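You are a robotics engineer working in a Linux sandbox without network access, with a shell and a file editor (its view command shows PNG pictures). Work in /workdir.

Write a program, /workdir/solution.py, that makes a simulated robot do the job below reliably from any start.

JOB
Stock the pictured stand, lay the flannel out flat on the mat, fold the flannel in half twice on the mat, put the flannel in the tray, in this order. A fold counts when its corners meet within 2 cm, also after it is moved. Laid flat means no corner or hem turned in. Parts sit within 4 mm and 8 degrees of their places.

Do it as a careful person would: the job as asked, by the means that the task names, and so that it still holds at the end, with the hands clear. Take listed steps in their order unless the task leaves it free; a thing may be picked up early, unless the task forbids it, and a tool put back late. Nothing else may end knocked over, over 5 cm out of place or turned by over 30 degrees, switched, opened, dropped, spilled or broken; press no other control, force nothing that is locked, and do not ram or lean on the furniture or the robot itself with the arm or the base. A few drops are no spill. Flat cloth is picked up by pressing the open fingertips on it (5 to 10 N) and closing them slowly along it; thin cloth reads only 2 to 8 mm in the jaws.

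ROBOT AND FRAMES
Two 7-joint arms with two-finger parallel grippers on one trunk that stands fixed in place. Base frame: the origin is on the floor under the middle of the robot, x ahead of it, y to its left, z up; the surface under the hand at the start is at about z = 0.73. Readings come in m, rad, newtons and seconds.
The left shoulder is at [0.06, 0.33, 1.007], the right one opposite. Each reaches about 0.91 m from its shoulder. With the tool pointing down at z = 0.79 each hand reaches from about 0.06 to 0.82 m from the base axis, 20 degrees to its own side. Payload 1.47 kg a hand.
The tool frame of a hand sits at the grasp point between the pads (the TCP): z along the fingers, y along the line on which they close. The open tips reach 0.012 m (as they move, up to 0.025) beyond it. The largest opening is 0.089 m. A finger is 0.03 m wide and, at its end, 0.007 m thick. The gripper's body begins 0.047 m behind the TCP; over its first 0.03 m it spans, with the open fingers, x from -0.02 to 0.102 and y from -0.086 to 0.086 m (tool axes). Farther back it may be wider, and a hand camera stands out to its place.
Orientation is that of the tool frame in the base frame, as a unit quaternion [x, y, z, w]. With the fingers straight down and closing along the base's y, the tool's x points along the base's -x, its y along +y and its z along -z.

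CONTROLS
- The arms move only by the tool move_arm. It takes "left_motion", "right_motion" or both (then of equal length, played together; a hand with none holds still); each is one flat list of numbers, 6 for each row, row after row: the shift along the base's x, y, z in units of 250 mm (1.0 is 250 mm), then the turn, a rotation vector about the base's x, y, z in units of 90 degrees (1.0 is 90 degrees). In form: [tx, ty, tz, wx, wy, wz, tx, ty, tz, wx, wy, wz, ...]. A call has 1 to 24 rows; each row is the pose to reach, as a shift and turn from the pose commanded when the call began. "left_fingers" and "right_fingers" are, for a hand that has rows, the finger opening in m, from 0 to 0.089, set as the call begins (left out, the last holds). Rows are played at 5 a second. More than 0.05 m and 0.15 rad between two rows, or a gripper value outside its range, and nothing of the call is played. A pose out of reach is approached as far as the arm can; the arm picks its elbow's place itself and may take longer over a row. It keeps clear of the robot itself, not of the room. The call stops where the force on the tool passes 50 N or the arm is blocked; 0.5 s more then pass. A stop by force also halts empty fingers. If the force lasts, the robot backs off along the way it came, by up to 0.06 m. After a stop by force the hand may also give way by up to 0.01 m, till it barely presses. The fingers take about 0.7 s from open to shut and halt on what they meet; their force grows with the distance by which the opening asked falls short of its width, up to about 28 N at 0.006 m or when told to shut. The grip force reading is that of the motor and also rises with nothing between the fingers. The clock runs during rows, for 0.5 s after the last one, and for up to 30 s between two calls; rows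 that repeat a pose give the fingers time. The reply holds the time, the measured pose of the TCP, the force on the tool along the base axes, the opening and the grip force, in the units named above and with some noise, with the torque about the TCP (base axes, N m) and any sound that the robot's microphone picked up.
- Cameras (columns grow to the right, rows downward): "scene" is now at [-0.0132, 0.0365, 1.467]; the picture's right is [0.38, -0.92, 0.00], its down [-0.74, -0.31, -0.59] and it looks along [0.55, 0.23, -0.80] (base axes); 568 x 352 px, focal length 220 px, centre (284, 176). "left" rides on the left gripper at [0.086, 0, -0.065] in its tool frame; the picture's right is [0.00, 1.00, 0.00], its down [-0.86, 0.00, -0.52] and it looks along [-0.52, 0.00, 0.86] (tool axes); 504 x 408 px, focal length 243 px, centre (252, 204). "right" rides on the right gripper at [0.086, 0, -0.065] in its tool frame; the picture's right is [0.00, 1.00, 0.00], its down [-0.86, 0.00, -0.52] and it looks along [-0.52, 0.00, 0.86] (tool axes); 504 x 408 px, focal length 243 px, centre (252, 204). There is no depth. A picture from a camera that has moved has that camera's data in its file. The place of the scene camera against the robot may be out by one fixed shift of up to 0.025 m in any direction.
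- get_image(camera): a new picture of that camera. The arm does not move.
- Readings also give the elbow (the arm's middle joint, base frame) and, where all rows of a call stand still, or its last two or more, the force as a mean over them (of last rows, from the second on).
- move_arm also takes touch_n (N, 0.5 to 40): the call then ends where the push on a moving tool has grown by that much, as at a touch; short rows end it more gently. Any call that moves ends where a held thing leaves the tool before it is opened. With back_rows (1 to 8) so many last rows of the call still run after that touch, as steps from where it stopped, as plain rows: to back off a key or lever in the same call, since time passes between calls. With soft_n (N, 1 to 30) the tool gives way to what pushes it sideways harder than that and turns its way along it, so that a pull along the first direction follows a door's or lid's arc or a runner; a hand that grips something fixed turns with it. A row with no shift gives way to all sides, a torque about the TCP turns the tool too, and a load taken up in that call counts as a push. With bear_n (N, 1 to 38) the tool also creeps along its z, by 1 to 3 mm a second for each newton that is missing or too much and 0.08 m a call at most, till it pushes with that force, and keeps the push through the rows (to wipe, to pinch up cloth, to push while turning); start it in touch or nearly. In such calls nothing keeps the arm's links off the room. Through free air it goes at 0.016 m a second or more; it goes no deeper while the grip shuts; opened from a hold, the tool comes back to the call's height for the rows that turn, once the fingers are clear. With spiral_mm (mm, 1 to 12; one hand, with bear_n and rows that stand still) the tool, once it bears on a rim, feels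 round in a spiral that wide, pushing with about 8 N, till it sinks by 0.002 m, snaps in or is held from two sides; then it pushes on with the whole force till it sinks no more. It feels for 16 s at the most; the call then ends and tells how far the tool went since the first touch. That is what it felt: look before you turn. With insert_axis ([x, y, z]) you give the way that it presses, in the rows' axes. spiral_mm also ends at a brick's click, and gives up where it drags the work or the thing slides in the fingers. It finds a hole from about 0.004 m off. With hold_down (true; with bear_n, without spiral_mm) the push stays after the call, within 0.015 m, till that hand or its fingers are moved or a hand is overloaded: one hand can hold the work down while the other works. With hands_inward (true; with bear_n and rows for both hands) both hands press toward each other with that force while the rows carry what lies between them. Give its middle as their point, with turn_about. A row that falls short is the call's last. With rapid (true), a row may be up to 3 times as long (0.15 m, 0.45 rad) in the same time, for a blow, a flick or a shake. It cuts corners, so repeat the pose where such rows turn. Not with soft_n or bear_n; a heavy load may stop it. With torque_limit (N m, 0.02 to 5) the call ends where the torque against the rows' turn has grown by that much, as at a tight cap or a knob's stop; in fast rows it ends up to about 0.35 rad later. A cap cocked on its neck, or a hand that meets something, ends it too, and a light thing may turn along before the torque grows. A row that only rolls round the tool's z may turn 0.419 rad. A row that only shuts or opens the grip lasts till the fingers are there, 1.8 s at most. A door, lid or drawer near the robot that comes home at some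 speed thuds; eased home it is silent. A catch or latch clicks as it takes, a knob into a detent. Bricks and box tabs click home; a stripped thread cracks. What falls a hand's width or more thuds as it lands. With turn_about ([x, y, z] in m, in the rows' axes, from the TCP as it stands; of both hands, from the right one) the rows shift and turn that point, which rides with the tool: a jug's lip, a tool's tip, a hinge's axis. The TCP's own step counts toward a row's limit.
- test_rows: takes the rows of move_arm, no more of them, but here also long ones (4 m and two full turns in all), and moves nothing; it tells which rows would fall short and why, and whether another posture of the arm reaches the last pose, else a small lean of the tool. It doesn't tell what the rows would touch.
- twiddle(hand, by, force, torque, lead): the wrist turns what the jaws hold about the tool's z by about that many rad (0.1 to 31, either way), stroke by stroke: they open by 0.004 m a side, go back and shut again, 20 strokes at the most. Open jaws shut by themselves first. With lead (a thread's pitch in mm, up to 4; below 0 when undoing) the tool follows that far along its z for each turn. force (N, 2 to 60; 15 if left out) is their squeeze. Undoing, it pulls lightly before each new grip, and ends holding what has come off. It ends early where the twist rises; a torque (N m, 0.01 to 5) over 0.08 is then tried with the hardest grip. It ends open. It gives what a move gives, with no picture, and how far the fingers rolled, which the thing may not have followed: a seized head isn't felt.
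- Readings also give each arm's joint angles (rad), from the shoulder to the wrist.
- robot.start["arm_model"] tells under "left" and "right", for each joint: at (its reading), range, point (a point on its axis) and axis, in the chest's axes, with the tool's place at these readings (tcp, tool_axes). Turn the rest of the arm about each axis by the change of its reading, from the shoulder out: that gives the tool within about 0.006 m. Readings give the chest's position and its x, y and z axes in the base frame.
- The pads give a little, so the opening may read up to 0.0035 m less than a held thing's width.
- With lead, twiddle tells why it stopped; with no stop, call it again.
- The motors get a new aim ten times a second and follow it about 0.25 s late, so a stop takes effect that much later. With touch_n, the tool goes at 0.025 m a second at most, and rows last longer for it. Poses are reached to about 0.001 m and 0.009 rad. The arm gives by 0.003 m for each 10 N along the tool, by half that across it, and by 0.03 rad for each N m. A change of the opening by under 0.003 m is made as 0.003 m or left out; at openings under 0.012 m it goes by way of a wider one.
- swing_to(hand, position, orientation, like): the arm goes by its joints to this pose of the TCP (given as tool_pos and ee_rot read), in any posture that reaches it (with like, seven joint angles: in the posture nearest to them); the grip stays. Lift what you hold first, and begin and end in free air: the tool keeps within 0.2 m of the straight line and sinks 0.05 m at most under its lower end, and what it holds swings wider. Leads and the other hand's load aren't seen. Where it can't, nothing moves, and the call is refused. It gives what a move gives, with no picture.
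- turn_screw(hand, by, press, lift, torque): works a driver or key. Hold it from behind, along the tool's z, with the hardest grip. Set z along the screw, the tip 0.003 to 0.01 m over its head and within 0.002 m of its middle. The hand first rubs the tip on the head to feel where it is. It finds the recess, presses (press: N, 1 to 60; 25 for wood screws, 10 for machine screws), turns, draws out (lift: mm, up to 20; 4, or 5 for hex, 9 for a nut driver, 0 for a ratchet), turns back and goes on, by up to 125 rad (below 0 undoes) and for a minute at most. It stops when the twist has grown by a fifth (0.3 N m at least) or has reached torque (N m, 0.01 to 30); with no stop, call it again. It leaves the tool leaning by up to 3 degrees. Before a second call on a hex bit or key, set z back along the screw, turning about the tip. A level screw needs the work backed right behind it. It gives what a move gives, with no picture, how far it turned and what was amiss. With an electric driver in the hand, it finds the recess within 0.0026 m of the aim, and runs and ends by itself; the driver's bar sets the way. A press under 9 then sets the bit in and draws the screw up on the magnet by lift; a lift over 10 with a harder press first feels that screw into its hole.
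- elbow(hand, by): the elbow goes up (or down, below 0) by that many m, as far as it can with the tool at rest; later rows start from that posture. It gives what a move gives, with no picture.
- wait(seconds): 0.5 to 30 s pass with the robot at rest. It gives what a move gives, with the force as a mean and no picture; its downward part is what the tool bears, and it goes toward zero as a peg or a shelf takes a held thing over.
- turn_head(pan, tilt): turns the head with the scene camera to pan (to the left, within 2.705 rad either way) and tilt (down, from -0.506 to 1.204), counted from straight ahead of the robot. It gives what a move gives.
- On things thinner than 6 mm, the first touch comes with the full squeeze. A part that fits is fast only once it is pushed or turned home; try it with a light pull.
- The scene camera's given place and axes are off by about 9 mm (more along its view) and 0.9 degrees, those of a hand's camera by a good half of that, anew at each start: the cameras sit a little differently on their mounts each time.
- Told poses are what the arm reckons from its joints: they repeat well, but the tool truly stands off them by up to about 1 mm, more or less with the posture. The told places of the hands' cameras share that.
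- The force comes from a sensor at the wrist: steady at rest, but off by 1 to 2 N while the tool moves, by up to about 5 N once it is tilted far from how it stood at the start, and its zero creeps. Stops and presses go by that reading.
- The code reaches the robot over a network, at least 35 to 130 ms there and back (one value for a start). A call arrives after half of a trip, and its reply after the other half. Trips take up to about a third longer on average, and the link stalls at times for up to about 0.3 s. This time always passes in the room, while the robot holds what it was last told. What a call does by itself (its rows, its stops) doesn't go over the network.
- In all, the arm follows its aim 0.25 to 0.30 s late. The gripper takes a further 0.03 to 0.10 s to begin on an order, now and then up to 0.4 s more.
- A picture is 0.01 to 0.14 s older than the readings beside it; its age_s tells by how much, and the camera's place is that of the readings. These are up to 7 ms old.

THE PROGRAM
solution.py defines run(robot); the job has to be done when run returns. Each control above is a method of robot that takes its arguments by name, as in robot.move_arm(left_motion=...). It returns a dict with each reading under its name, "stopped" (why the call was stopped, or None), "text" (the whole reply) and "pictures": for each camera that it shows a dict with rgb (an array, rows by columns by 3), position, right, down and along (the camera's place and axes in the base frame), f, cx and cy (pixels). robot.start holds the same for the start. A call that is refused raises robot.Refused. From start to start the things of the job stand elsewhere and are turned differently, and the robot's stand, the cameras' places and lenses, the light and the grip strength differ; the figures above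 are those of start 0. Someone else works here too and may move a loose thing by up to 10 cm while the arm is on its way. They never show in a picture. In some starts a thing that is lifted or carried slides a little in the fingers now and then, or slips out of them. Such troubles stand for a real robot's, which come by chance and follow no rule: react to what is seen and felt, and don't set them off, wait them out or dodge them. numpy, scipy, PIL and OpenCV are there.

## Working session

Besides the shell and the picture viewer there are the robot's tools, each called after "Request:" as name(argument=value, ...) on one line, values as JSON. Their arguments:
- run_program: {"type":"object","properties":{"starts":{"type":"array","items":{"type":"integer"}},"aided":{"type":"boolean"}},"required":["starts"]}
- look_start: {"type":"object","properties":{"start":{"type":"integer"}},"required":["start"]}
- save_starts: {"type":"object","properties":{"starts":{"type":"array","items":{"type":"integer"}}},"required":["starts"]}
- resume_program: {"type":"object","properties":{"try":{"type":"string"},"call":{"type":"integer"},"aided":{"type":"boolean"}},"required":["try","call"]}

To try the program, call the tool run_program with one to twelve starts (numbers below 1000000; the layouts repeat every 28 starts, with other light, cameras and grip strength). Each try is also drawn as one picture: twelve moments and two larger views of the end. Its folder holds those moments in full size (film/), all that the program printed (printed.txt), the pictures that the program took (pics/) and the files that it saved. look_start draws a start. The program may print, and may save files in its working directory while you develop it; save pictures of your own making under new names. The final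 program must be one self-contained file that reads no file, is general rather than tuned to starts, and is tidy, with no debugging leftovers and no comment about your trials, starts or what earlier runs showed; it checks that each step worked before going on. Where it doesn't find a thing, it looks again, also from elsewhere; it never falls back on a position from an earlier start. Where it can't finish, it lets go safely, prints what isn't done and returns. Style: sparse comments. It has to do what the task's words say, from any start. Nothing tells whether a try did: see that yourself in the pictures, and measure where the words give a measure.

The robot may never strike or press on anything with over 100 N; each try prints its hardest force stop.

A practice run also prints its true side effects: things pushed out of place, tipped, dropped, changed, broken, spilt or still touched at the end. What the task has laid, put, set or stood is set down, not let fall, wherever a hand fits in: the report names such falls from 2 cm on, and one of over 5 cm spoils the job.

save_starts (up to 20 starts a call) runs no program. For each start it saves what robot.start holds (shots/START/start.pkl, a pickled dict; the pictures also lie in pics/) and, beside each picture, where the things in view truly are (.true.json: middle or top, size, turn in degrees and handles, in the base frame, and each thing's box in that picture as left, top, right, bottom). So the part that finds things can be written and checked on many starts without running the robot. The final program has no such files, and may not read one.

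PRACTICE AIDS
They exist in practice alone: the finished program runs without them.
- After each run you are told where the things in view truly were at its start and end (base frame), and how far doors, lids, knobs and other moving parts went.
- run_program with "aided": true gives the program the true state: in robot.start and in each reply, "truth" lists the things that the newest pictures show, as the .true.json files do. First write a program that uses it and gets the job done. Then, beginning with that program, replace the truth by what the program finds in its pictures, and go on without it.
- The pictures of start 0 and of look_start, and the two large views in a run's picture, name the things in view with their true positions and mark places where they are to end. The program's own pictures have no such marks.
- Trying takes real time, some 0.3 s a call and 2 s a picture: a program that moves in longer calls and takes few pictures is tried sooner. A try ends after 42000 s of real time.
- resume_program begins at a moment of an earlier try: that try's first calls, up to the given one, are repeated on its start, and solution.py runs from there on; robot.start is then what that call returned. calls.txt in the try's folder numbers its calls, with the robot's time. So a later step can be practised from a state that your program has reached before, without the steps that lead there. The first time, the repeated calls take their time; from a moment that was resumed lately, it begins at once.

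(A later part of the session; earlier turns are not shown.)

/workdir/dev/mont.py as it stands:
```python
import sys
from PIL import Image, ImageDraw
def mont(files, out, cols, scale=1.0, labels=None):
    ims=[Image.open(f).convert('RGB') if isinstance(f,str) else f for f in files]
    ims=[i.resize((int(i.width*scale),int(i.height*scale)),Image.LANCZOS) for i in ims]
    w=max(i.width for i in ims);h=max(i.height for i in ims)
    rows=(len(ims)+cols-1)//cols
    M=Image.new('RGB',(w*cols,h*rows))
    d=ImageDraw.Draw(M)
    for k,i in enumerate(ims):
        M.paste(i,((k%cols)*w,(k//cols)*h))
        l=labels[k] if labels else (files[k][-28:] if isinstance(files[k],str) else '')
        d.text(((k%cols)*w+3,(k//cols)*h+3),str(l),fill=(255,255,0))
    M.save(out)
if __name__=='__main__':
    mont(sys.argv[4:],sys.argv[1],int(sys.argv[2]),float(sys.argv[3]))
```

```bash
cd /workdir; for s in 287 294 298 301 304 280; do echo == $s; awk '/STEP fold the flannel once/{f=1} f' runs/045_start$s/log.txt | grep -E "^(plan|outline|high|down|shut|pinch|  shut|STEP)" | cut -c1-220 | head -24; grep -B1 "STEP fold the flannel once" runs/045_start$s/log.txt | head -1 | cut -c1-200; done
```

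```text
== 287
STEP fold the flannel once -> 2 t=756
plan 0.04 Spot(middle=array([0.3741, 0.2212]), way=array([-1.,  0.]), run_up=0.11) [(array([0.44  , 0.3536]), np.float64(-1.57)), (array([0.44  , 0.1832]), np.float64(-4.71))]
  shut [0.0036]
shut open 0.48 top 0.751 PAIRS 4 9 own 277,201,12 604,203,7 607,202,5 277,204,4 [] []
pinch True ['left'] [0.0036]
  shut [0.0068]
shut open 0.45 top 0.778 PAIRS 4 9 own 290,201,12 589,200,7 592,199,5 289,205,4 [array([0.4398, 0.3415, 0.7622])] [0.0036]
pinch True ['right'] [0.0068]
high open 0.06 top 0.94 ALL 51 own 554,132,51 602,149,48 584,135,41 568,139,41 [array([0.5684, 0.2921, 0.9189]), array([0.5684, 0.1494, 0.9221])] [0.0036, 0.0064]
down open 0.24 top 0.758 ALL 17 own 448,136,1 458,140,14 462,138,11 458,145,1 [array([0.3086, 0.2926, 0.7408]), array([0.3087, 0.1501, 0.741 ])] [0.004, 0.0068]
outline 0.264 uneven 246.7 [0.1747 0.1752] open 0.26 top 0.748 ALL 18 own 448,137,1 459,141,15 462,139,11 458,145,1
STEP fold the flannel again -> 3 t=819
plan 0.0 Spot(middle=array([ 0.397 , -0.0559]), way=array([-0.993 , -0.1179]), run_up=0.08) [(array([0.2854, 0.305 ]), np.float64(-1.55)), (array([0.2892, 0.1304]), np.float64(-4.69))]
  shut [0.0084, 0.0096]
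shut open 0.24 top 0.754 ALL 18 own 448,135,1 458,140,15 461,137,11 457,144,1 [] []
pinch True ['left', 'right'] [0.004, 0.0064]
high open 0.06 top 0.938 ALL 34 own 555,-114,43 588,-111,49 586,-113,43 571,-113,41 [array([0.5514, 0.0368, 0.9195]), array([ 0.5682, -0.1108,  0.9192])] [0.004, 0.0064]
down open 0.22 top 0.767 ALL 12 own 473,-125,5 475,-126,17 478,-127,14 475,-123,6 [array([0.3233, 0.0105, 0.7463]), array([ 0.3415, -0.1357,  0.7473])] [0.004, 0.0064]
outline 0.262 uneven 247.3 [0.1729 0.1734] open 0.26 top 0.751 ALL 12 own 472,-126,5 474,-127,17 477,-128,15 474,-124,6
STEP put the flannel in the tray -> 4 t=878
outline 0.516 uneven 166.5 [0.1719 0.342 ] open 0.52 top 0.742 PAIRS 3 9 own 275,187,12 608,188,7 610,187,5 275,192,4
== 294
STEP fold the flannel once -> 2 t=518
plan 0.07 Spot(middle=array([0.3896, 0.233 ]), way=array([-1.,  0.]), run_up=0.11) [(array([0.4315, 0.363 ]), np.float64(-1.58)), (array([0.4297, 0.1938]), np.float64(-4.72))]
  shut [0.0044]
shut open 0.48 top 0.751 PAIRS 5 11 own 266,211,5 265,213,1 598,213,1 590,211,8 [] []
pinch True ['left'] [0.0044]
  shut [0.0047]
shut open 0.45 top 0.777 PAIRS 5 11 own 278,210,5 277,212,1 581,208,1 573,207,8 [array([0.4313, 0.3508, 0.7621])] [0.0044]
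pinch True ['right'] [0.0047]
high open 0.07 top 0.943 ALL 26 own 578,140,51 589,145,45 592,148,41 603,145,56 [array([0.5833, 0.3031, 0.9191]), array([0.5838, 0.1621, 0.9243])] [0.0044, 0.0044]
down open 0.24 top 0.759 ALL 20 own 458,144,1 473,152,1 477,149,3 469,150,10 [array([0.3235, 0.3037, 0.7405]), array([0.3247, 0.1637, 0.7432])] [0.0044, 0.0047]
outline 0.261 uneven 247.6 [0.1728 0.1754] open 0.26 top 0.747 ALL 21 own 457,144,1 472,152,1 477,149,3 469,149,10
STEP fold the flannel again -> 3 t=578
plan 0.0 Spot(middle=array([ 0.3844, -0.0331]), way=array([-0.9999,  0.0106]), run_up=0.08) [(array([0.3042, 0.3183]), np.float64(-1.58)), (array([0.303 , 0.1455]), np.float64(-4.72))]
  shut [0.0109, 0.0083]
shut open 0.24 top 0.753 ALL 20 own 455,141,1 470,148,2 474,145,3 467,146,11 [] []
pinch True ['left', 'right'] [0.0047, 0.0057]
high open 0.07 top 0.938 ALL 26 own 538,-117,43 546,-119,42 548,-117,41 558,-121,59 [array([0.5474, 0.0387, 0.9162]), array([ 0.5471, -0.1081,  0.9193])] [0.0047, 0.0057]
down open 0.22 top 0.766 ALL 13 own 449,-113,5 458,-111,6 460,-111,8 449,-112,14 [array([0.3196, 0.0412, 0.7457]), array([ 0.3189, -0.1057,  0.7467])] [0.0047, 0.0057]
outline 0.260 uneven 247.9 [0.1718 0.1731] open 0.26 top 0.748 ALL 13 own 450,-113,5 459,-111,6 461,-111,8 450,-112,15
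STEP put the flannel in the tray -> 4 t=636
outline 0.509 uneven 169.6 [0.172  0.3408] open 0.49 top 0.744 PAIRS 4 11 own 263,199,4 263,202,1 601,199,1 593,197,8
== 298
STEP fold the flannel once -> 2 t=834
plan 0.01 Spot(middle=array([0.3896, 0.1827]), way=array([-1.,  0.]), run_up=0.11) [(array([0.4283, 0.377 ]), np.float64(-1.58)), (array([0.4276, 0.2066]), np.float64(-4.72))]
  shut [0.004]
shut open 0.49 top 0.752 PAIRS 13 14 own 265,224,13 589,229,13 595,227,1 262,228,1 [] []
pinch True ['left'] [0.004]
  shut [0.006]
shut open 0.45 top 0.778 PAIRS 12 14 own 278,225,12 573,226,13 581,225,1 274,228,1 [array([0.4284, 0.3654, 0.7623])] [0.004]
pinch True ['right'] [0.006]
high open 0.06 top 0.937 ALL 37 own 566,99,45 603,102,46 593,99,36 576,105,34 [array([0.5833, 0.2533, 0.9187]), array([0.5836, 0.111 , 0.9205])] [0.004, 0.006]
down open 0.24 top 0.758 ALL 19 own 460,96,1 469,104,16 478,101,3 473,106,2 [array([0.3234, 0.2543, 0.7412]), array([0.325 , 0.1122, 0.7417])] [0.0044, 0.006]
outline 0.261 uneven 247.5 [0.174  0.1741] open 0.26 top 0.748 ALL 20 own 460,96,1 470,104,17 478,101,3 473,106,2
STEP fold the flannel again -> 3 t=896
plan 0.01 Spot(middle=array([ 0.4744, -0.0942]), way=array([-0.9994,  0.0343]), run_up=0.08) [(array([0.303 , 0.2666]), np.float64(-1.56)), (array([0.3047, 0.0926]), np.float64(-4.7))]
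  shut [0.0096, 0.0076]
shut open 0.23 top 0.753 ALL 18 own 459,95,1 468,101,16 475,96,3 472,104,2 [] []
pinch True ['left', 'right'] [0.0048, 0.006]
high open 0.06 top 0.937 ALL 39 own 615,-180,42 651,-184,57 641,-188,47 626,-183,42 [array([ 0.6395, -0.0255,  0.917 ]), array([ 0.6356, -0.1739,  0.9185])] [0.0048, 0.006]
down open 0.23 top 0.766 ALL 17 own 544,-174,5 536,-176,20 544,-180,8 546,-175,7 [array([ 0.4131, -0.0189,  0.7457]), array([ 0.4072, -0.1667,  0.7466])] [0.0048, 0.006]
outline 0.258 uneven 248.4 [0.1728 0.1705] open 0.27 top 0.751 ALL 19 own 546,-173,5 537,-176,21 546,-180,8 548,-175,7
STEP put the flannel in the tray -> 4 t=962
outline 0.516 uneven 168.4 [0.1724 0.3425] open 0.53 top 0.744 PAIRS 13 14 own 262,211,13 591,213,13 597,211,1 259,215,1
== 301
STEP fold the flannel once -> 2 t=764
plan 0.01 Spot(middle=array([0.3897, 0.1822]), way=array([-1.,  0.]), run_up=0.11) [(array([0.4497, 0.3263]), np.float64(-1.57)), (array([0.4504, 0.1566]), np.float64(-4.71))]
  shut [0.0036]
shut open 0.49 top 0.75 PAIRS 2 18 own 612,173,3 612,172,1 283,174,1 292,173,17 [] []
pinch True ['left'] [0.0036]
  shut [0.006]
shut open 0.45 top 0.776 PAIRS 2 20 own 602,173,3 602,172,1 296,172,1 306,172,18 [array([0.4503, 0.3146, 0.7617])] [0.0036]
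pinch True ['right'] [0.006]
high open 0.07 top 0.937 ALL 36 own 594,97,43 593,99,39 585,96,37 560,97,54 [array([0.5836, 0.2532, 0.9197]), array([0.584 , 0.1115, 0.9212])] [0.0036, 0.006]
down open 0.24 top 0.757 ALL 18 own 474,99,6 477,100,4 475,99,3 460,95,1 [array([0.3238, 0.2534, 0.7398]), array([0.324 , 0.1116, 0.7412])] [0.004, 0.006]
outline 0.266 uneven 246.0 [0.174 0.174] open 0.26 top 0.748 ALL 18 own 475,99,6 477,100,4 476,99,3 460,95,1
STEP fold the flannel again -> 3 t=824
plan 0.0 Spot(middle=array([ 0.3701, -0.0833]), way=array([-0.9993,  0.0385]), run_up=0.08) [(array([0.3069, 0.2662]), np.float64(-1.57)), (array([0.3069, 0.0922]), np.float64(-4.71))]
  shut [0.0043, 0.006]
shut open 0.22 top 0.759 ALL 17 own 473,99,7 475,101,6 474,99,3 459,96,1 [] []
pinch True ['left', 'right'] [0.0043, 0.006]
high open 0.06 top 0.939 ALL 34 own 540,-171,49 539,-169,47 534,-175,45 508,-161,49 [array([ 0.5341, -0.0181,  0.9159]), array([ 0.5304, -0.1649,  0.9137])] [0.0043, 0.006]
down open 0.22 top 0.767 ALL 10 own 437,-166,10 439,-165,8 438,-170,7 435,-161,5 [array([ 0.3068, -0.0094,  0.7434]), array([ 0.3033, -0.1564,  0.7406])] [0.0043, 0.006]
outline 0.260 uneven 247.8 [0.1744 0.172 ] open 0.25 top 0.749 ALL 10 own 437,-165,10 439,-164,8 439,-170,7 436,-161,5
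STEP put the flannel in the tray -> 4 t=889
outline 0.518 uneven 162.1 [0.1729 0.342 ] open 0.53 top 0.747 PAIRS 2 19 own 617,161,3 617,160,1 279,160,1 289,160,17
== 304
STEP fold the flannel once -> 2 t=849
plan 0.0 Spot(middle=array([0.3761, 0.1574]), way=array([-1.,  0.]), run_up=0.11) [(array([0.4518, 0.2886]), np.float64(-1.56)), (array([0.4532, 0.1177]), np.float64(-4.7))]
  shut [0.0036]
shut open 0.48 top 0.751 PAIRS 8 9 own 617,135,9 292,138,3 284,137,1 616,138,1 [] []
pinch True ['left'] [0.0036]
  shut [0.0024]
shut open 0.46 top 0.778 PAIRS 11 15 own 603,133,7 302,142,3 291,142,1 613,142,1 [array([0.4522, 0.277 , 0.7618])] [0.0036]
pinch True ['right'] [0.0024]
  shut [0.0036]
shut open 0.42 top 0.796 PAIRS 16 25 own 580,126,9 320,140,3 304,141,1 597,143,1 [array([0.452 , 0.2765, 0.7799])] [0.0036]
pinch True ['right'] [0.0036]
high open 0.08 top 0.953 ALL 60 own 619,64,77 559,63,72 575,66,44 595,72,51 [array([0.5695, 0.2282, 0.9192]), array([0.5699, 0.0858, 0.9188])] [0.0036, 0.0036]
down open 0.23 top 0.776 ALL 37 own 436,59,5 420,80,1 451,71,1 457,74,1 [array([0.3107, 0.2293, 0.7415]), array([0.3107, 0.086 , 0.742 ])] [0.0041, 0.0036]
outline 0.264 uneven 246.4 [0.1761 0.1821] open 0.26 top 0.767 ALL 37 own 439,59,10 421,80,1 453,72,1 458,74,1
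STEP fold the flannel again -> 0 t=921
  shut [0.0041]
shut open 0.24 top 0.765 ALL 38 own 449,71,11 425,84,1 457,77,1 463,85,1 [] []
pinch True ['right'] [0.0041]
  shut [0.0071]
shut open 0.23 top 0.794 ALL 36 own 477,68,9 461,86,1 489,72,1 496,76,1 [array([0.4949, 0.1958, 0.7619])] [0.0041]
pinch True ['left'] [0.0036]
outline 0.515 uneven 169.8 [0.1731 0.3409] open 0.52 top 0.742 PAIRS 8 8 own 620,121,7 289,123,3 281,122,1 619,126,1
== 280
STEP fold the flannel once -> 2 t=586
plan 0.01 Spot(middle=array([0.4248, 0.1586]), way=array([-1.,  0.]), run_up=0.11) [(array([0.501 , 0.2785]), np.float64(-1.57)), (array([0.5012, 0.1081]), np.float64(-4.71))]
  shut [0.0022]
shut open 0.49 top 0.753 PAIRS 6 8 own 668,127,2 337,129,3 329,130,1 662,127,1 [] []
pinch True ['left'] [0.0022]
  shut [0.0022]
shut open 0.46 top 0.777 PAIRS 12 13 own 653,121,3 349,128,3 336,131,1 660,130,1 [array([0.5008, 0.2664, 0.7612])] [0.0022]
pinch True ['right'] [0.0022]
  shut [0.0041]
shut open 0.42 top 0.796 PAIRS 18 20 own 636,118,2 367,123,3 348,129,1 649,131,1 [array([0.5006, 0.2668, 0.7807])] [0.0022]
pinch True ['right'] [0.0041]
high open 0.1 top 0.954 ALL 36 own 644,66,64 609,63,70 619,66,44 623,73,46 [array([0.6185, 0.2294, 0.9191]), array([0.6185, 0.0862, 0.9204])] [0.0022, 0.0041]
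down open 0.24 top 0.774 PAIRS 3 16 own 489,66,1 412,119,1 502,76,1 505,76,2 [array([0.3587, 0.2304, 0.7404]), array([0.3591, 0.087 , 0.7409])] [0.0019, 0.0041]
outline 0.264 uneven 246.5 [0.1718 0.1837] open 0.26 top 0.767 PAIRS 3 16 own 490,66,1 412,119,1 503,76,1 506,76,2
STEP fold the flannel again -> 0 t=658
  shut [0.0063]
shut open 0.25 top 0.76 PAIRS 4 15 own 494,73,4 410,118,1 505,83,1 508,85,1 [] []
pinch True ['left'] [0.0033]
  shut [0.0033]
shut open 0.23 top 0.783 ALL 86 own 505,130,17 436,156,1 521,145,1 506,159,2 [array([0.4875, 0.246 , 0.7618])] [0.0033]
pinch True ['right'] [0.0033]
outline 0.520 uneven 169.9 [0.1739 0.3444] open 0.51 top 0.745 PAIRS 7 8 own 671,111,2 334,115,3 327,116,1 664,115,1
```

```bash
cd /workdir; grep -H "^leaflet" runs/035_*/log.txt runs/045_*/log.txt | cut -c6-150; grep -H -E "^(pushes|pushed)" runs/045_*/log.txt | cut -c6-220
```

```text
035_start56/log.txt:leaflet 0.68 
035_start57/log.txt:leaflet 0.58 [[ 8.4 -3.9 -0.5] t0.0/0 y1.0]
035_start59/log.txt:leaflet 0.89 [[ 3.8  5.4 -0.5] t0.0/0 y0.1]
035_start59/log.txt:leaflet 0.7488146 [[-1.2  5.4 -0.5] t0.0/0 y0.1] [0.6908 0.1234 0.8625] -0.11999999999999955
035_start59/log.txt:leaflet 0.8097269 [[-0.5 -4.9 -0.5] t0.0/0 y0.3] [0.7265 0.1121 0.8625] -0.029999999999999468
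035_start60/log.txt:leaflet 0.86 
035_start61/log.txt:leaflet 0.45 [[ 5.3 -1.3 -0.5] t0.0/0 y0.1]
035_start64/log.txt:leaflet 0.83 [[ 3.8 -2.6 -0.5] t0.0/0 y0.1]
035_start65/log.txt:leaflet 0.88 [[ 1.   2.7 -0.5] t0.0/0 y0.5]
035_start65/log.txt:leaflet 0.66576636 [[-3.3 -5.1 -0.5] t0.0/0 y-1.2] [0.7237 0.0829 0.8625] 0.24000000000000074
035_start65/log.txt:leaflet 0.75190544 [[  1.8 -16.4  -0.5] t0.0/0 y-1.1] [0.7758 0.0816 0.8625] 0.12000000000000065
035_start66/log.txt:leaflet 0.92 [[ 2.7  1.1 -0.5] t0.0/0 y-0.8]
035_start66/log.txt:leaflet 0.66211843 [[-2.3 -8.9 -0.5] t0.0/0 y-0.8] [0.7987 0.1671 0.8625] -0.23999999999999969
035_start66/log.txt:leaflet 0.74899465 [[ -2.9 -18.7  -0.5] t0.0/0 y-0.2] [0.8411 0.1513 0.8625] -0.08999999999999952
035_start67/log.txt:leaflet 0.87 [[ 3.7 -0.9 -0.5] t0.0/0 y-0.8]
035_start69/log.txt:leaflet 0.84 [[ 0.1 -4.7 -0.5] t0.0/0 y-0.2]
035_start69/log.txt:leaflet 0.6665767 [[  60.1 -124.7   -0.5] t0.0/0 y-0.2] [ 0.7761 -0.0237  0.8625] -0.08999999999999952
035_start69/log.txt:leaflet 0.6175886 [[ -8.9 -95.7  -0.5] t0.0/0 y-0.2] [ 0.7961 -0.0087  0.8625] -0.08999999999999952
035_start70/log.txt:leaflet 0.82 [[ 4.5 -2.  -0.5] t0.0/0 y0.0]
035_start74/log.txt:leaflet 0.64 [[ 4.7 -4.9 -0.5] t0.0/0 y-0.8]
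035_start74/log.txt:leaflet 0.5237448 [[ -5.3 -24.9  -0.5] t0.0/0 y-0.8] [0.7737 0.2871 0.8625] -0.23999999999999969
045_start280/log.txt:leaflet 0.78 
045_start283/log.txt:leaflet 0.76 [[ 3.8 10.4 -0.5] t0.0/0 y0.1]
045_start283/log.txt:leaflet 0.55844307 [[  53.8 -129.6   -0.5] t0.0/0 y0.1] [ 0.7458 -0.0116  0.8625] -0.11999999999999955
045_start283/log.txt:leaflet 0.6558123 [[ 71.1 -85.7  -0.5] t0.0/0 y-0.2] [0.8461 0.0163 0.8625] -0.08999999999999952
045_start287/log.txt:leaflet 0.89 [[ 4.3  7.2 -0.5] t0.0/0 y0.6]
045_start290/log.txt:leaflet 0.89 [[ 2.7 -3.9 -0.5] t0.0/0 y-0.8]
045_start290/log.txt:leaflet 0.69204986 [[-2.3 -8.9 -0.5] t0.0/0 y-0.8] [0.7987 0.1671 0.8625] -0.23999999999999969
045_start290/log.txt:leaflet 0.7642347 [[ -3.2 -20.6  -0.5] t0.0/0 y-0.9] [0.8408 0.1484 0.8625] -0.11999999999999955
045_start291/log.txt:leaflet 0.86 [[ 3.7  4.1 -0.5] t0.0/0 y-0.8]
045_start293/log.txt:leaflet 0.87 [[ 5.1  5.3 -0.5] t0.0/0 y-0.2]
045_start293/log.txt:leaflet 0.7361743 [[ 0.1  5.3 -0.5] t0.0/0 y-0.2] [0.7161 0.1063 0.8625] -0.08999999999999952
045_start293/log.txt:leaflet 0.77346843 [[-1.5 -7.9 -0.5] t0.0/0 y-1.7] [0.7465 0.0921 0.8625] -0.029999999999999468
045_start294/log.txt:leaflet 0.86 [[ 4.5 -2.  -0.5] t0.0/0 y0.0]
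045_start294/log.txt:leaflet 0.68854386 [[-0.5 10.1 -0.5] t0.0/0 y-1.7] [0.7265 0.2671 0.8625] -0.029999999999999468
045_start294/log.txt:leaflet 0.7734183 [[-0.5 -3.9 -0.5] t0.0/0 y-1.7] [0.7565 0.2521 0.8625] -0.029999999999999468
045_start298/log.txt:leaflet 0.85 [[ 4.7  5.1 -0.5] t0.0/0 y-0.8]
045_start298/log.txt:leaflet 0.74381596 [[-0.3  0.1 -0.5] t0.0/0 y-0.8] [0.7787 0.3121 0.8625] -0.23999999999999969
045_start299/log.txt:leaflet 0.85 [[ 3.9 -0.3 -0.5] t0.0/0 y0.7]
045_start301/log.txt:leaflet 0.83 [[ 6.  -8.3 -0.5] t0.0/0 y-0.5]
045_start301/log.txt:leaflet 0.67728025 [[  96.7 -126.1   -0.5] t0.0/0 y-2.2] [0.8887 0.0229 0.8625] 0.24000000000000074
045_start301/log.txt:leaflet 0.81958866 [[ 10.4 -26.9  -0.5] t0.0/0 y0.0] [0.9244 0.1601 0.8625] 0.21000000000000074
045_start304/log.txt:leaflet 0.83 [[ 8.5 -6.1 -0.5] t0.0/0 y-0.3]
045_start304/log.txt:leaflet 0.6674901 [[  73.5 -119.    -0.5] t0.0/0 y-2.0] [0.8065 0.07   0.8625] 5.551115123125783e-16
045_start304/log.txt:leaflet 0.583615 [[   0.5 -110.9   -0.5] t0.0/0 y-1.7] [0.8365 0.0771 0.8625] -0.029999999999999468
045_start307/log.txt:leaflet 0.87 [[ 2.  -4.3 -0.5] t0.0/0 y0.5]
045_start307/log.txt:leaflet 0.6723758 [[  2.7 -12.1  -0.5] t0.0/0 y-1.2] [0.7087 0.1129 0.8625] 0.24000000000000074
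045_start307/log.txt:leaflet 0.7507858 [[  3.8 -19.4  -0.5] t0.0/0 y-1.1] [0.7608 0.1166 0.8625] 0.12000000000000065
045_start283/log.txt:pushes [(array([0.6352, 0.1327, 0.785 ]), -6.003185307179587, array([ 0.1986, -0.0239])), (array([ 0.6056, -0.1256,  0.785 ]), -0.1200000000000001, array([ 0.1986, -0.0239]))]
045_start283/log.txt:pushed None [-1.4  0.7  2.3] [0.1 0.1 0.2]
045_start290/log.txt:pushes [(array([0.7062, 0.3235, 0.785 ]), -0.6400000000000001, array([ 0.1943, -0.0475])), (array([0.6423, 0.0715, 0.784 ]), -0.2400000000000002, array([ 0.34  , -0.0832]))]
045_start290/log.txt:pushed None [-0.4 -0.4  0.2] [-1.2  0.   0.6]
045_start293/log.txt:pushes [(array([0.6012, 0.2472, 0.785 ]), -5.973185307179586, array([ 0.1992, -0.018 ])), (array([ 0.5794, -0.0119,  0.785 ]), -0.08999999999999986, array([ 0.1992, -0.018 ]))]
045_start293/log.txt:pushed None [ 0.1  0.1 -0.4] [-1.   0.3  1.7]
045_start294/log.txt:pushes [(array([0.6033, 0.4009, 0.785 ]), -0.4299999999999997, array([ 0.1999, -0.006 ])), (array([0.5934, 0.141 , 0.784 ]), -0.03000000000000025, array([ 0.3498, -0.0105]))]
045_start294/log.txt:pushed None [ 0.   0.2 -0.1] [-1.3 -0.6  0.7]
045_start298/log.txt:pushes [(array([0.6877, 0.4682, 0.785 ]), -0.24000000000000066, array([ 0.1943, -0.0475])), None]
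045_start301/log.txt:pushes [(array([0.7323, 0.1185, 0.784 ]), -6.043185307179586, array([0.34  , 0.0832])), (array([ 0.7926, -0.1344,  0.784 ]), -0.1599999999999997, array([0.34  , 0.0832]))]
045_start301/log.txt:pushed stopped in row 1 (left hand): the force on the tool changed by as much as was asked; the commanded pose now lies on the row's line, as far along as the tool got [-0.1  0.2 -0.4] [ 0.  -1.
045_start304/log.txt:pushes [(array([0.6794, 0.2   , 0.785 ]), -5.883185307179587, array([0.2, 0. ])), (array([ 0.6809, -0.06  ,  0.785 ]), 0.0, array([0.2, 0. ]))]
045_start304/log.txt:pushed None [-2.2  0.6  3.1] [ 0.1 -0.6  0.8]
045_start307/log.txt:pushes [(array([0.5559, 0.2094, 0.785 ]), -6.043185307179586, array([0.1943, 0.0475])), (array([ 0.6162, -0.0435,  0.785 ]), -0.1599999999999997, array([0.1943, 0.0475]))]
045_start307/log.txt:pushed None [0.3 0.3 0.5] [-0.5  0.   0. ]
```

```bash
cd /workdir; sed -n 1,60p runs/045_start283/log.txt | cut -c1-200; ls runs/045_start283/*.pkl | head -50; cat dev/lib.py; cat dev/t_cloth.py | head -30
```

```text
leaflet 0.76 [[ 3.8 10.4 -0.5] t0.0/0 y0.1]
mat 0.70 [[-0.1  0.7 -0. ] t0.0/0 y-0.1]
board 0.64 [[ 0.3  0.4 -0. ] t0.0/0 y-0.6]
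tray 0.64 [[-1.9  0.3 -0. ] t0.0/0 y0.7]
stand 0.96 [[-0.4  0.2 -1.3] t0.0/0 y0.4]
tin 0.72 [[0.5 1.5 0.8] t0.0/0]
lid 0.69 [[1.7 0.4 2.2] t13.7/0]
block 0.79 [[ 0.6  0.1 -0.1] t0.0/0 y-0.4]
rouge 0.83 [[1.2 0.9 0.5] t0.0/0 y1.0] 
wall 0.6014332785477994 {'left': array([ 0.0058, -0.0031,  0.0046, -0.0031, -0.0017, -0.0023]), 'right': array([-0.0009, -0.0024, -0.0024, -0.0027, -0.    ,  0.0105])}
inspect stand 0.9301212133643604 [[-0.2 -0.3 -1.1] t0.0/0 y0.5]
moving stand [-0.0344  0.0222  0.0011] 0.39999999999999947
last look 0.8597031317581908 [ 0.3668 -0.146  -0.4468] [[ 0.2 -0.4 -1.6] t0.3/0 y0.5]
gripped 0.0801 [-0.3  -0.13  0.13]
inspect stand 0.9279481316095038 [[ 0.8  0.3 -1.1] t0.0/0 y-0.2]
inspect tin 0.7728783565233168 [[ 0.4  0.5 -1. ] t0.0/0]
grasp tin True [0.4294 0.4725 0.778 ] -2.094396868280306 [-0. -0.] 0.052 0.4959305574218831
last look 0.8359440812218747 [0.2161 0.3686 0.1493] [[ 0.6  0.9 -0.9] t0.7/0]
gripped 0.0516 [-0.19 -0.09  0.07]
inspect stand 0.9370656258816675 [[ 1.   0.4 -1.2] t0.0/0 y-0.2]
inspect tin 0.4236710772757265 [[1.4 0.5 6.5] t0.0/180]
inspect tin 0.4767912778982981 [[0.4 0.2 0.1] t3.0/180]
inspect tin 0.4583729816052886 [[ 1.2 -0.1  8.5] t0.0/180]
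inspect tin 0.46415679754503664 [[ 0.8 -0.8  8.5] t0.0/180]
inspect tin 0.36238261023514323 [[-193.4  110.8   10.9] t0.0/180]
inspect tin 0.453635232310447 [[ 1.5 -0.   9. ] t0.0/180]
The stand is not fully stocked: the tin was not found.
Traceback (most recent call last):
  File "solution.py", line 2106, in run
    worker.run()
    ~~~~~~~~~~^^
  File "solution.py", line 2197, in _stocked
    _stock(self); print('STOCKED t=%.0f' % self.rig.now['t'])
    ~~~~~~^^^^^^
  File "solution.py", line 1292, in run
    self.stock(shape)
    ~~~~~~~~~~^^^^^^^
  File "solution.py", line 1268, in stock
    thing, views = self.inspect(shape)
                   ~~~~~~~~~~~~^^^^^^^
  File "solution.py", line 992, in inspect
    raise Trouble(f"the {shape.name} was not found")
<run_path>.Trouble: the tin was not found

tray 0.6066219531061381 [[-2.  -0.1 -0. ] t0.0/0 y0.8]
tray again 0.8324684984222649 [ 0.0025  0.0004 -0.    ] goal [ 0.     -0.0105  0.    ] 0.04999999999999982
tray grip 0.0027 [ 0.04 -0.13  0.33]
tray slid 0.0027 [-0.09  1.67  2.67] [0.0006 0.0002 0.0004]
tray 0.6455661827047581 [[-27.2   0.9   0. ] t0.0/0 y2.3]
leaflet 0.55844307 [[  53.8 -129.6   -0.5] t0.0/0 y0.1] [ 0.7458 -0.0116  0.8625] -0.11999999999999955
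pushes [(array([0.6352, 0.1327, 0.785 ]), -6.003185307179587, array([ 0.1986, -0.0239])), (array([ 0.6056, -0.1256,  0.785 ]), -0.1200000000000001, array([ 0.1986, -0.0239]))]
pushed None [-1.4  0.7  2.3] [0.1 0.1 0.2]
leaflet 0.6558123 [[ 71.1 -85.7  -0.5] t0.0/0 y-0.2] [0.8461 0.0163 0.8625] -0.08999999999999952
outline 0.207 uneven 265.8 [0.2004 0.1882] open 0.21 top 0.819  own 339,211,5 400,179,1 556,175,1 454,346,1
spot [0.     0.0048] Spot(middle=array([0.4499, 0.2005]), way=array([-1.,  0.]), run_up=0.08)
choose 2.11 [('right', array([0.3384, 0.2083]), np.float64(-2.84), np.False_, 'c0[1, 3, 5]'), ('left', array([0.4676, 0.3575]), np.float64(-2.22), np.True_, 'c3[-14, -11, 1]')]
near right [ 0.6014 -4.1963] c0[0, 7, 5]
  shut [0.0024]
shut open 0.2 top 0.819  own 343,206,10 400,179,1 557,175,1 454,346,1 [] []
pinch True ['right'] [0.0024]
runs/045_start283/p003_left_survey.pkl
runs/045_start283/p004_right_survey.pkl
runs/045_start283/p006_left_survey.pkl
runs/045_start283/p007_right_survey.pkl
runs/045_start283/p009_left_survey.pkl
runs/045_start283/p010_right_survey.pkl
runs/045_start283/p012_left_survey.pkl
runs/045_start283/p013_right_survey.pkl
runs/045_start283/p015_left_survey.pkl
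runs/045_start283/p016_right_survey.pkl
runs/045_start283/p020_left_view_of.pkl
runs/045_start283/p023_left_view_of.pkl
runs/045_start283/p026_left_take.pkl
runs/045_start283/p039_left_view_of.pkl
runs/045_start283/p042_left_view_of.pkl
runs/045_start283/p045_left_view_of.pkl
runs/045_start283/p048_left_view_of.pkl
runs/045_start283/p051_left_take.pkl
runs/045_start283/p061_left_view_of.pkl
runs/045_start283/p064_left_view_of.pkl
runs/045_start283/p067_left_view_of.pkl
runs/045_start283/p070_left_view_of.pkl
runs/045_start283/p073_left_view_of.pkl
runs/045_start283/p076_left_view_of.pkl
runs/045_start283/p079_left_view_of.pkl
runs/045_start283/p082_left_view_of.pkl
runs/045_start283/p085_left_view_of.pkl
runs/045_start283/p088_left_view_of.pkl
runs/045_start283/p091_left_view_of.pkl
runs/045_start283/p094_left_view_of.pkl
runs/045_start283/p097_left_view_of.pkl
runs/045_start283/p100_left_view_of.pkl
runs/045_start283/p103_left_view_of.pkl
runs/045_start283/p106_left_view_of.pkl
runs/045_start283/p109_left_view_of.pkl
runs/045_start283/p112_left_view_of.pkl
runs/045_start283/p115_left_view_of.pkl
runs/045_start283/p119_left_view_of.pkl
runs/045_start283/p122_left_view_of.pkl
runs/045_start283/p125_left_view_of.pkl
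runs/045_start283/p128_left_view_of.pkl
runs/045_start283/p131_left_view_of.pkl
runs/045_start283/p134_left_view_of.pkl
runs/045_start283/p137_left_view_of.pkl
runs/045_start283/p140_left_view_of.pkl
runs/045_start283/p143_left_view_of.pkl
runs/045_start283/p146_left_view_of.pkl
runs/045_start283/p149_left_view_of.pkl
runs/045_start283/p152_left_view_of.pkl
runs/045_start283/p155_left_view_of.pkl
"""Loads src/*.py into this namespace for offline work."""
import glob, pickle, sys, time
for _f in sorted(glob.glob('/workdir/src/*.py')):
    exec(compile(open(_f).read(), _f, 'exec'))
np.set_printoptions(precision=4, suppress=True, linewidth=200)
from PIL import Image
sys.path.insert(0, '/workdir/dev')
from mont import mont
def load(pattern):
    return [dict(pickle.load(open(f, 'rb')), file=f) for f in sorted(glob.glob(pattern))]
def show(ims, cols, scale=1.0, labels=None, out='/workdir/view/a.png'):
    mont([Image.fromarray(np.ascontiguousarray(i)) for i in ims], out, cols, scale, labels or [''] * len(ims))
NAMES = {'stand': 'polishing stand', 'tin': 'wax tin', 'lid': 'wax tin lid', 'block': 'buffing block', 'rouge': 'rouge bar', 'board': 'polishing board'}
def overlay(view, things, half=60, zoom=3, centre=None, ):
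    c = view.project(things[0].p if centre is None else centre).round()
    im = cv2.resize(cv2.getRectSubPix(view.rgb, (2 * half + 1, 2 * half + 1), tuple(c)), None, fx=zoom, fy=zoom, interpolation=cv2.INTER_CUBIC)
    for t in things:
        for q in t.edges_in(view)[1]:
            q = (q - c + half + .5) * zoom - .5
            cv2.circle(im, (int(round(q[0] * 8)), int(round(q[1] * 8))), 8, (0, 255, 255), -1, cv2.LINE_AA, 3)
    return im
def tilt_deg(t): return np.degrees(np.arccos(np.clip(t.axis[2], -1, 1)))
def yaw_deg(t): return np.degrees(angle_of(t.rot.apply([1, 0, 0])))
def layout(s):
    import json
    T = {}
    for f in glob.glob('/workdir/shots/%d/**/*.true.json' % (s % 28), recursive=True):
        t = json.load(open(f)); t = t if isinstance(t, list) else t.get('things', t)
        T.update({x['name']: x for x in t})
    return T
def against_truth(t): return ""
import re
def mount_of(run):
    t = open(run + '/log.txt').read()
    return [np.array(eval(x)) for x in re.findall(r"array\((\[[^]]*\])\)", t[t.index('wall'):].split('\n')[0])]
def views_of(run, pattern):
    m = mount_of(run); out = []
    for p in load(run + '/' + pattern):
        h = 'right' if '_right_' in p['file'] else 'left'
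        v = View(p, m[h == 'right'], p['state'][h + '_finger_gap']); v.truth = p['truth']; v.state = p['state']; v.file = p['file']
        v.pose = Pose.of(p['state'][h + '_tool_pos'], Rot.from_quat(p['state'][h + '_ee_rot']), 0); out.append(v)
    return out
def true_thing(shape, truth):
    t = truth[NAMES[shape.name]]
    return Thing(shape, t['centre'], turned(np.radians(t['yaw']))), t['tilt']
def cloth_truth(): return ''
def corner_truth(p): return ''
def dbg(*a): pass
def dbg_look(*a): pass
import sys; sys.path.insert(0,'/workdir/dev')
from lib import *
def th(shape,t,dy=0): return Thing(shape,np.array(t.get('centre',t.get('top')),float),turned(np.radians(t['yaw']+dy)))
class R: pass
def bench_of(s):
    T=layout(s); b=Bench(R()); b.rig.aim={'left':Pose((.4,.4,1),-1.6),'right':Pose((.33,-.17,1),-1.2)}
    b.note(th(MAT,T.get('mat',{'centre':[.45,.195,.73],'yaw':-90}),90))
    tr=T.get('tray',T.get('cloth tray')); b.note(Thing(TRAY,vec(tr.get('centre',tr.get('top'))[:2],.741),turned(np.radians(tr['yaw']))))
    b.note(th(LEAFLET,T.get('leaflet',{'centre':[.85,.2,.863],'yaw':-90}),90))
    b.note(th(BOARD,T.get('polishing board',{'centre':[.42,b[MAT].p[1]+.34,.735],'yaw':90}),90))
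    b.note(th(STAND,T['polishing stand']))
    return b
if __name__=='__main__':
  for run in sorted(glob.glob('runs/008_*')+glob.glob('runs/009_*')):
    r=int(run.split('start')[1])
    if '009' in run and r in (1,4,7,13): continue
    f=Folder(bench_of(r)); t=time.time(); spot=f.spot(); t1=time.time()
    for p in load(run+'/p*_right_*.pkl')[::-1]:
        o=Outline(View(p,np.zeros(6)),f.place)
        if o.whole: break
    print(r,o.whole,'%.2f'%(o.area/.09),spot[0]-f.place,round(spot[1],2),[(round(c,2),a.p.round(2).tolist(),b.p.round(2).tolist()) for c,a,b in o.hems()[:2]],np.array(layout(r)['flannel']['own_corners'])[[3,0],:2].tolist())
    f.choose(o,spot); print('   t %.1f %.1f'%(t1-t,time.time()-t1))
```

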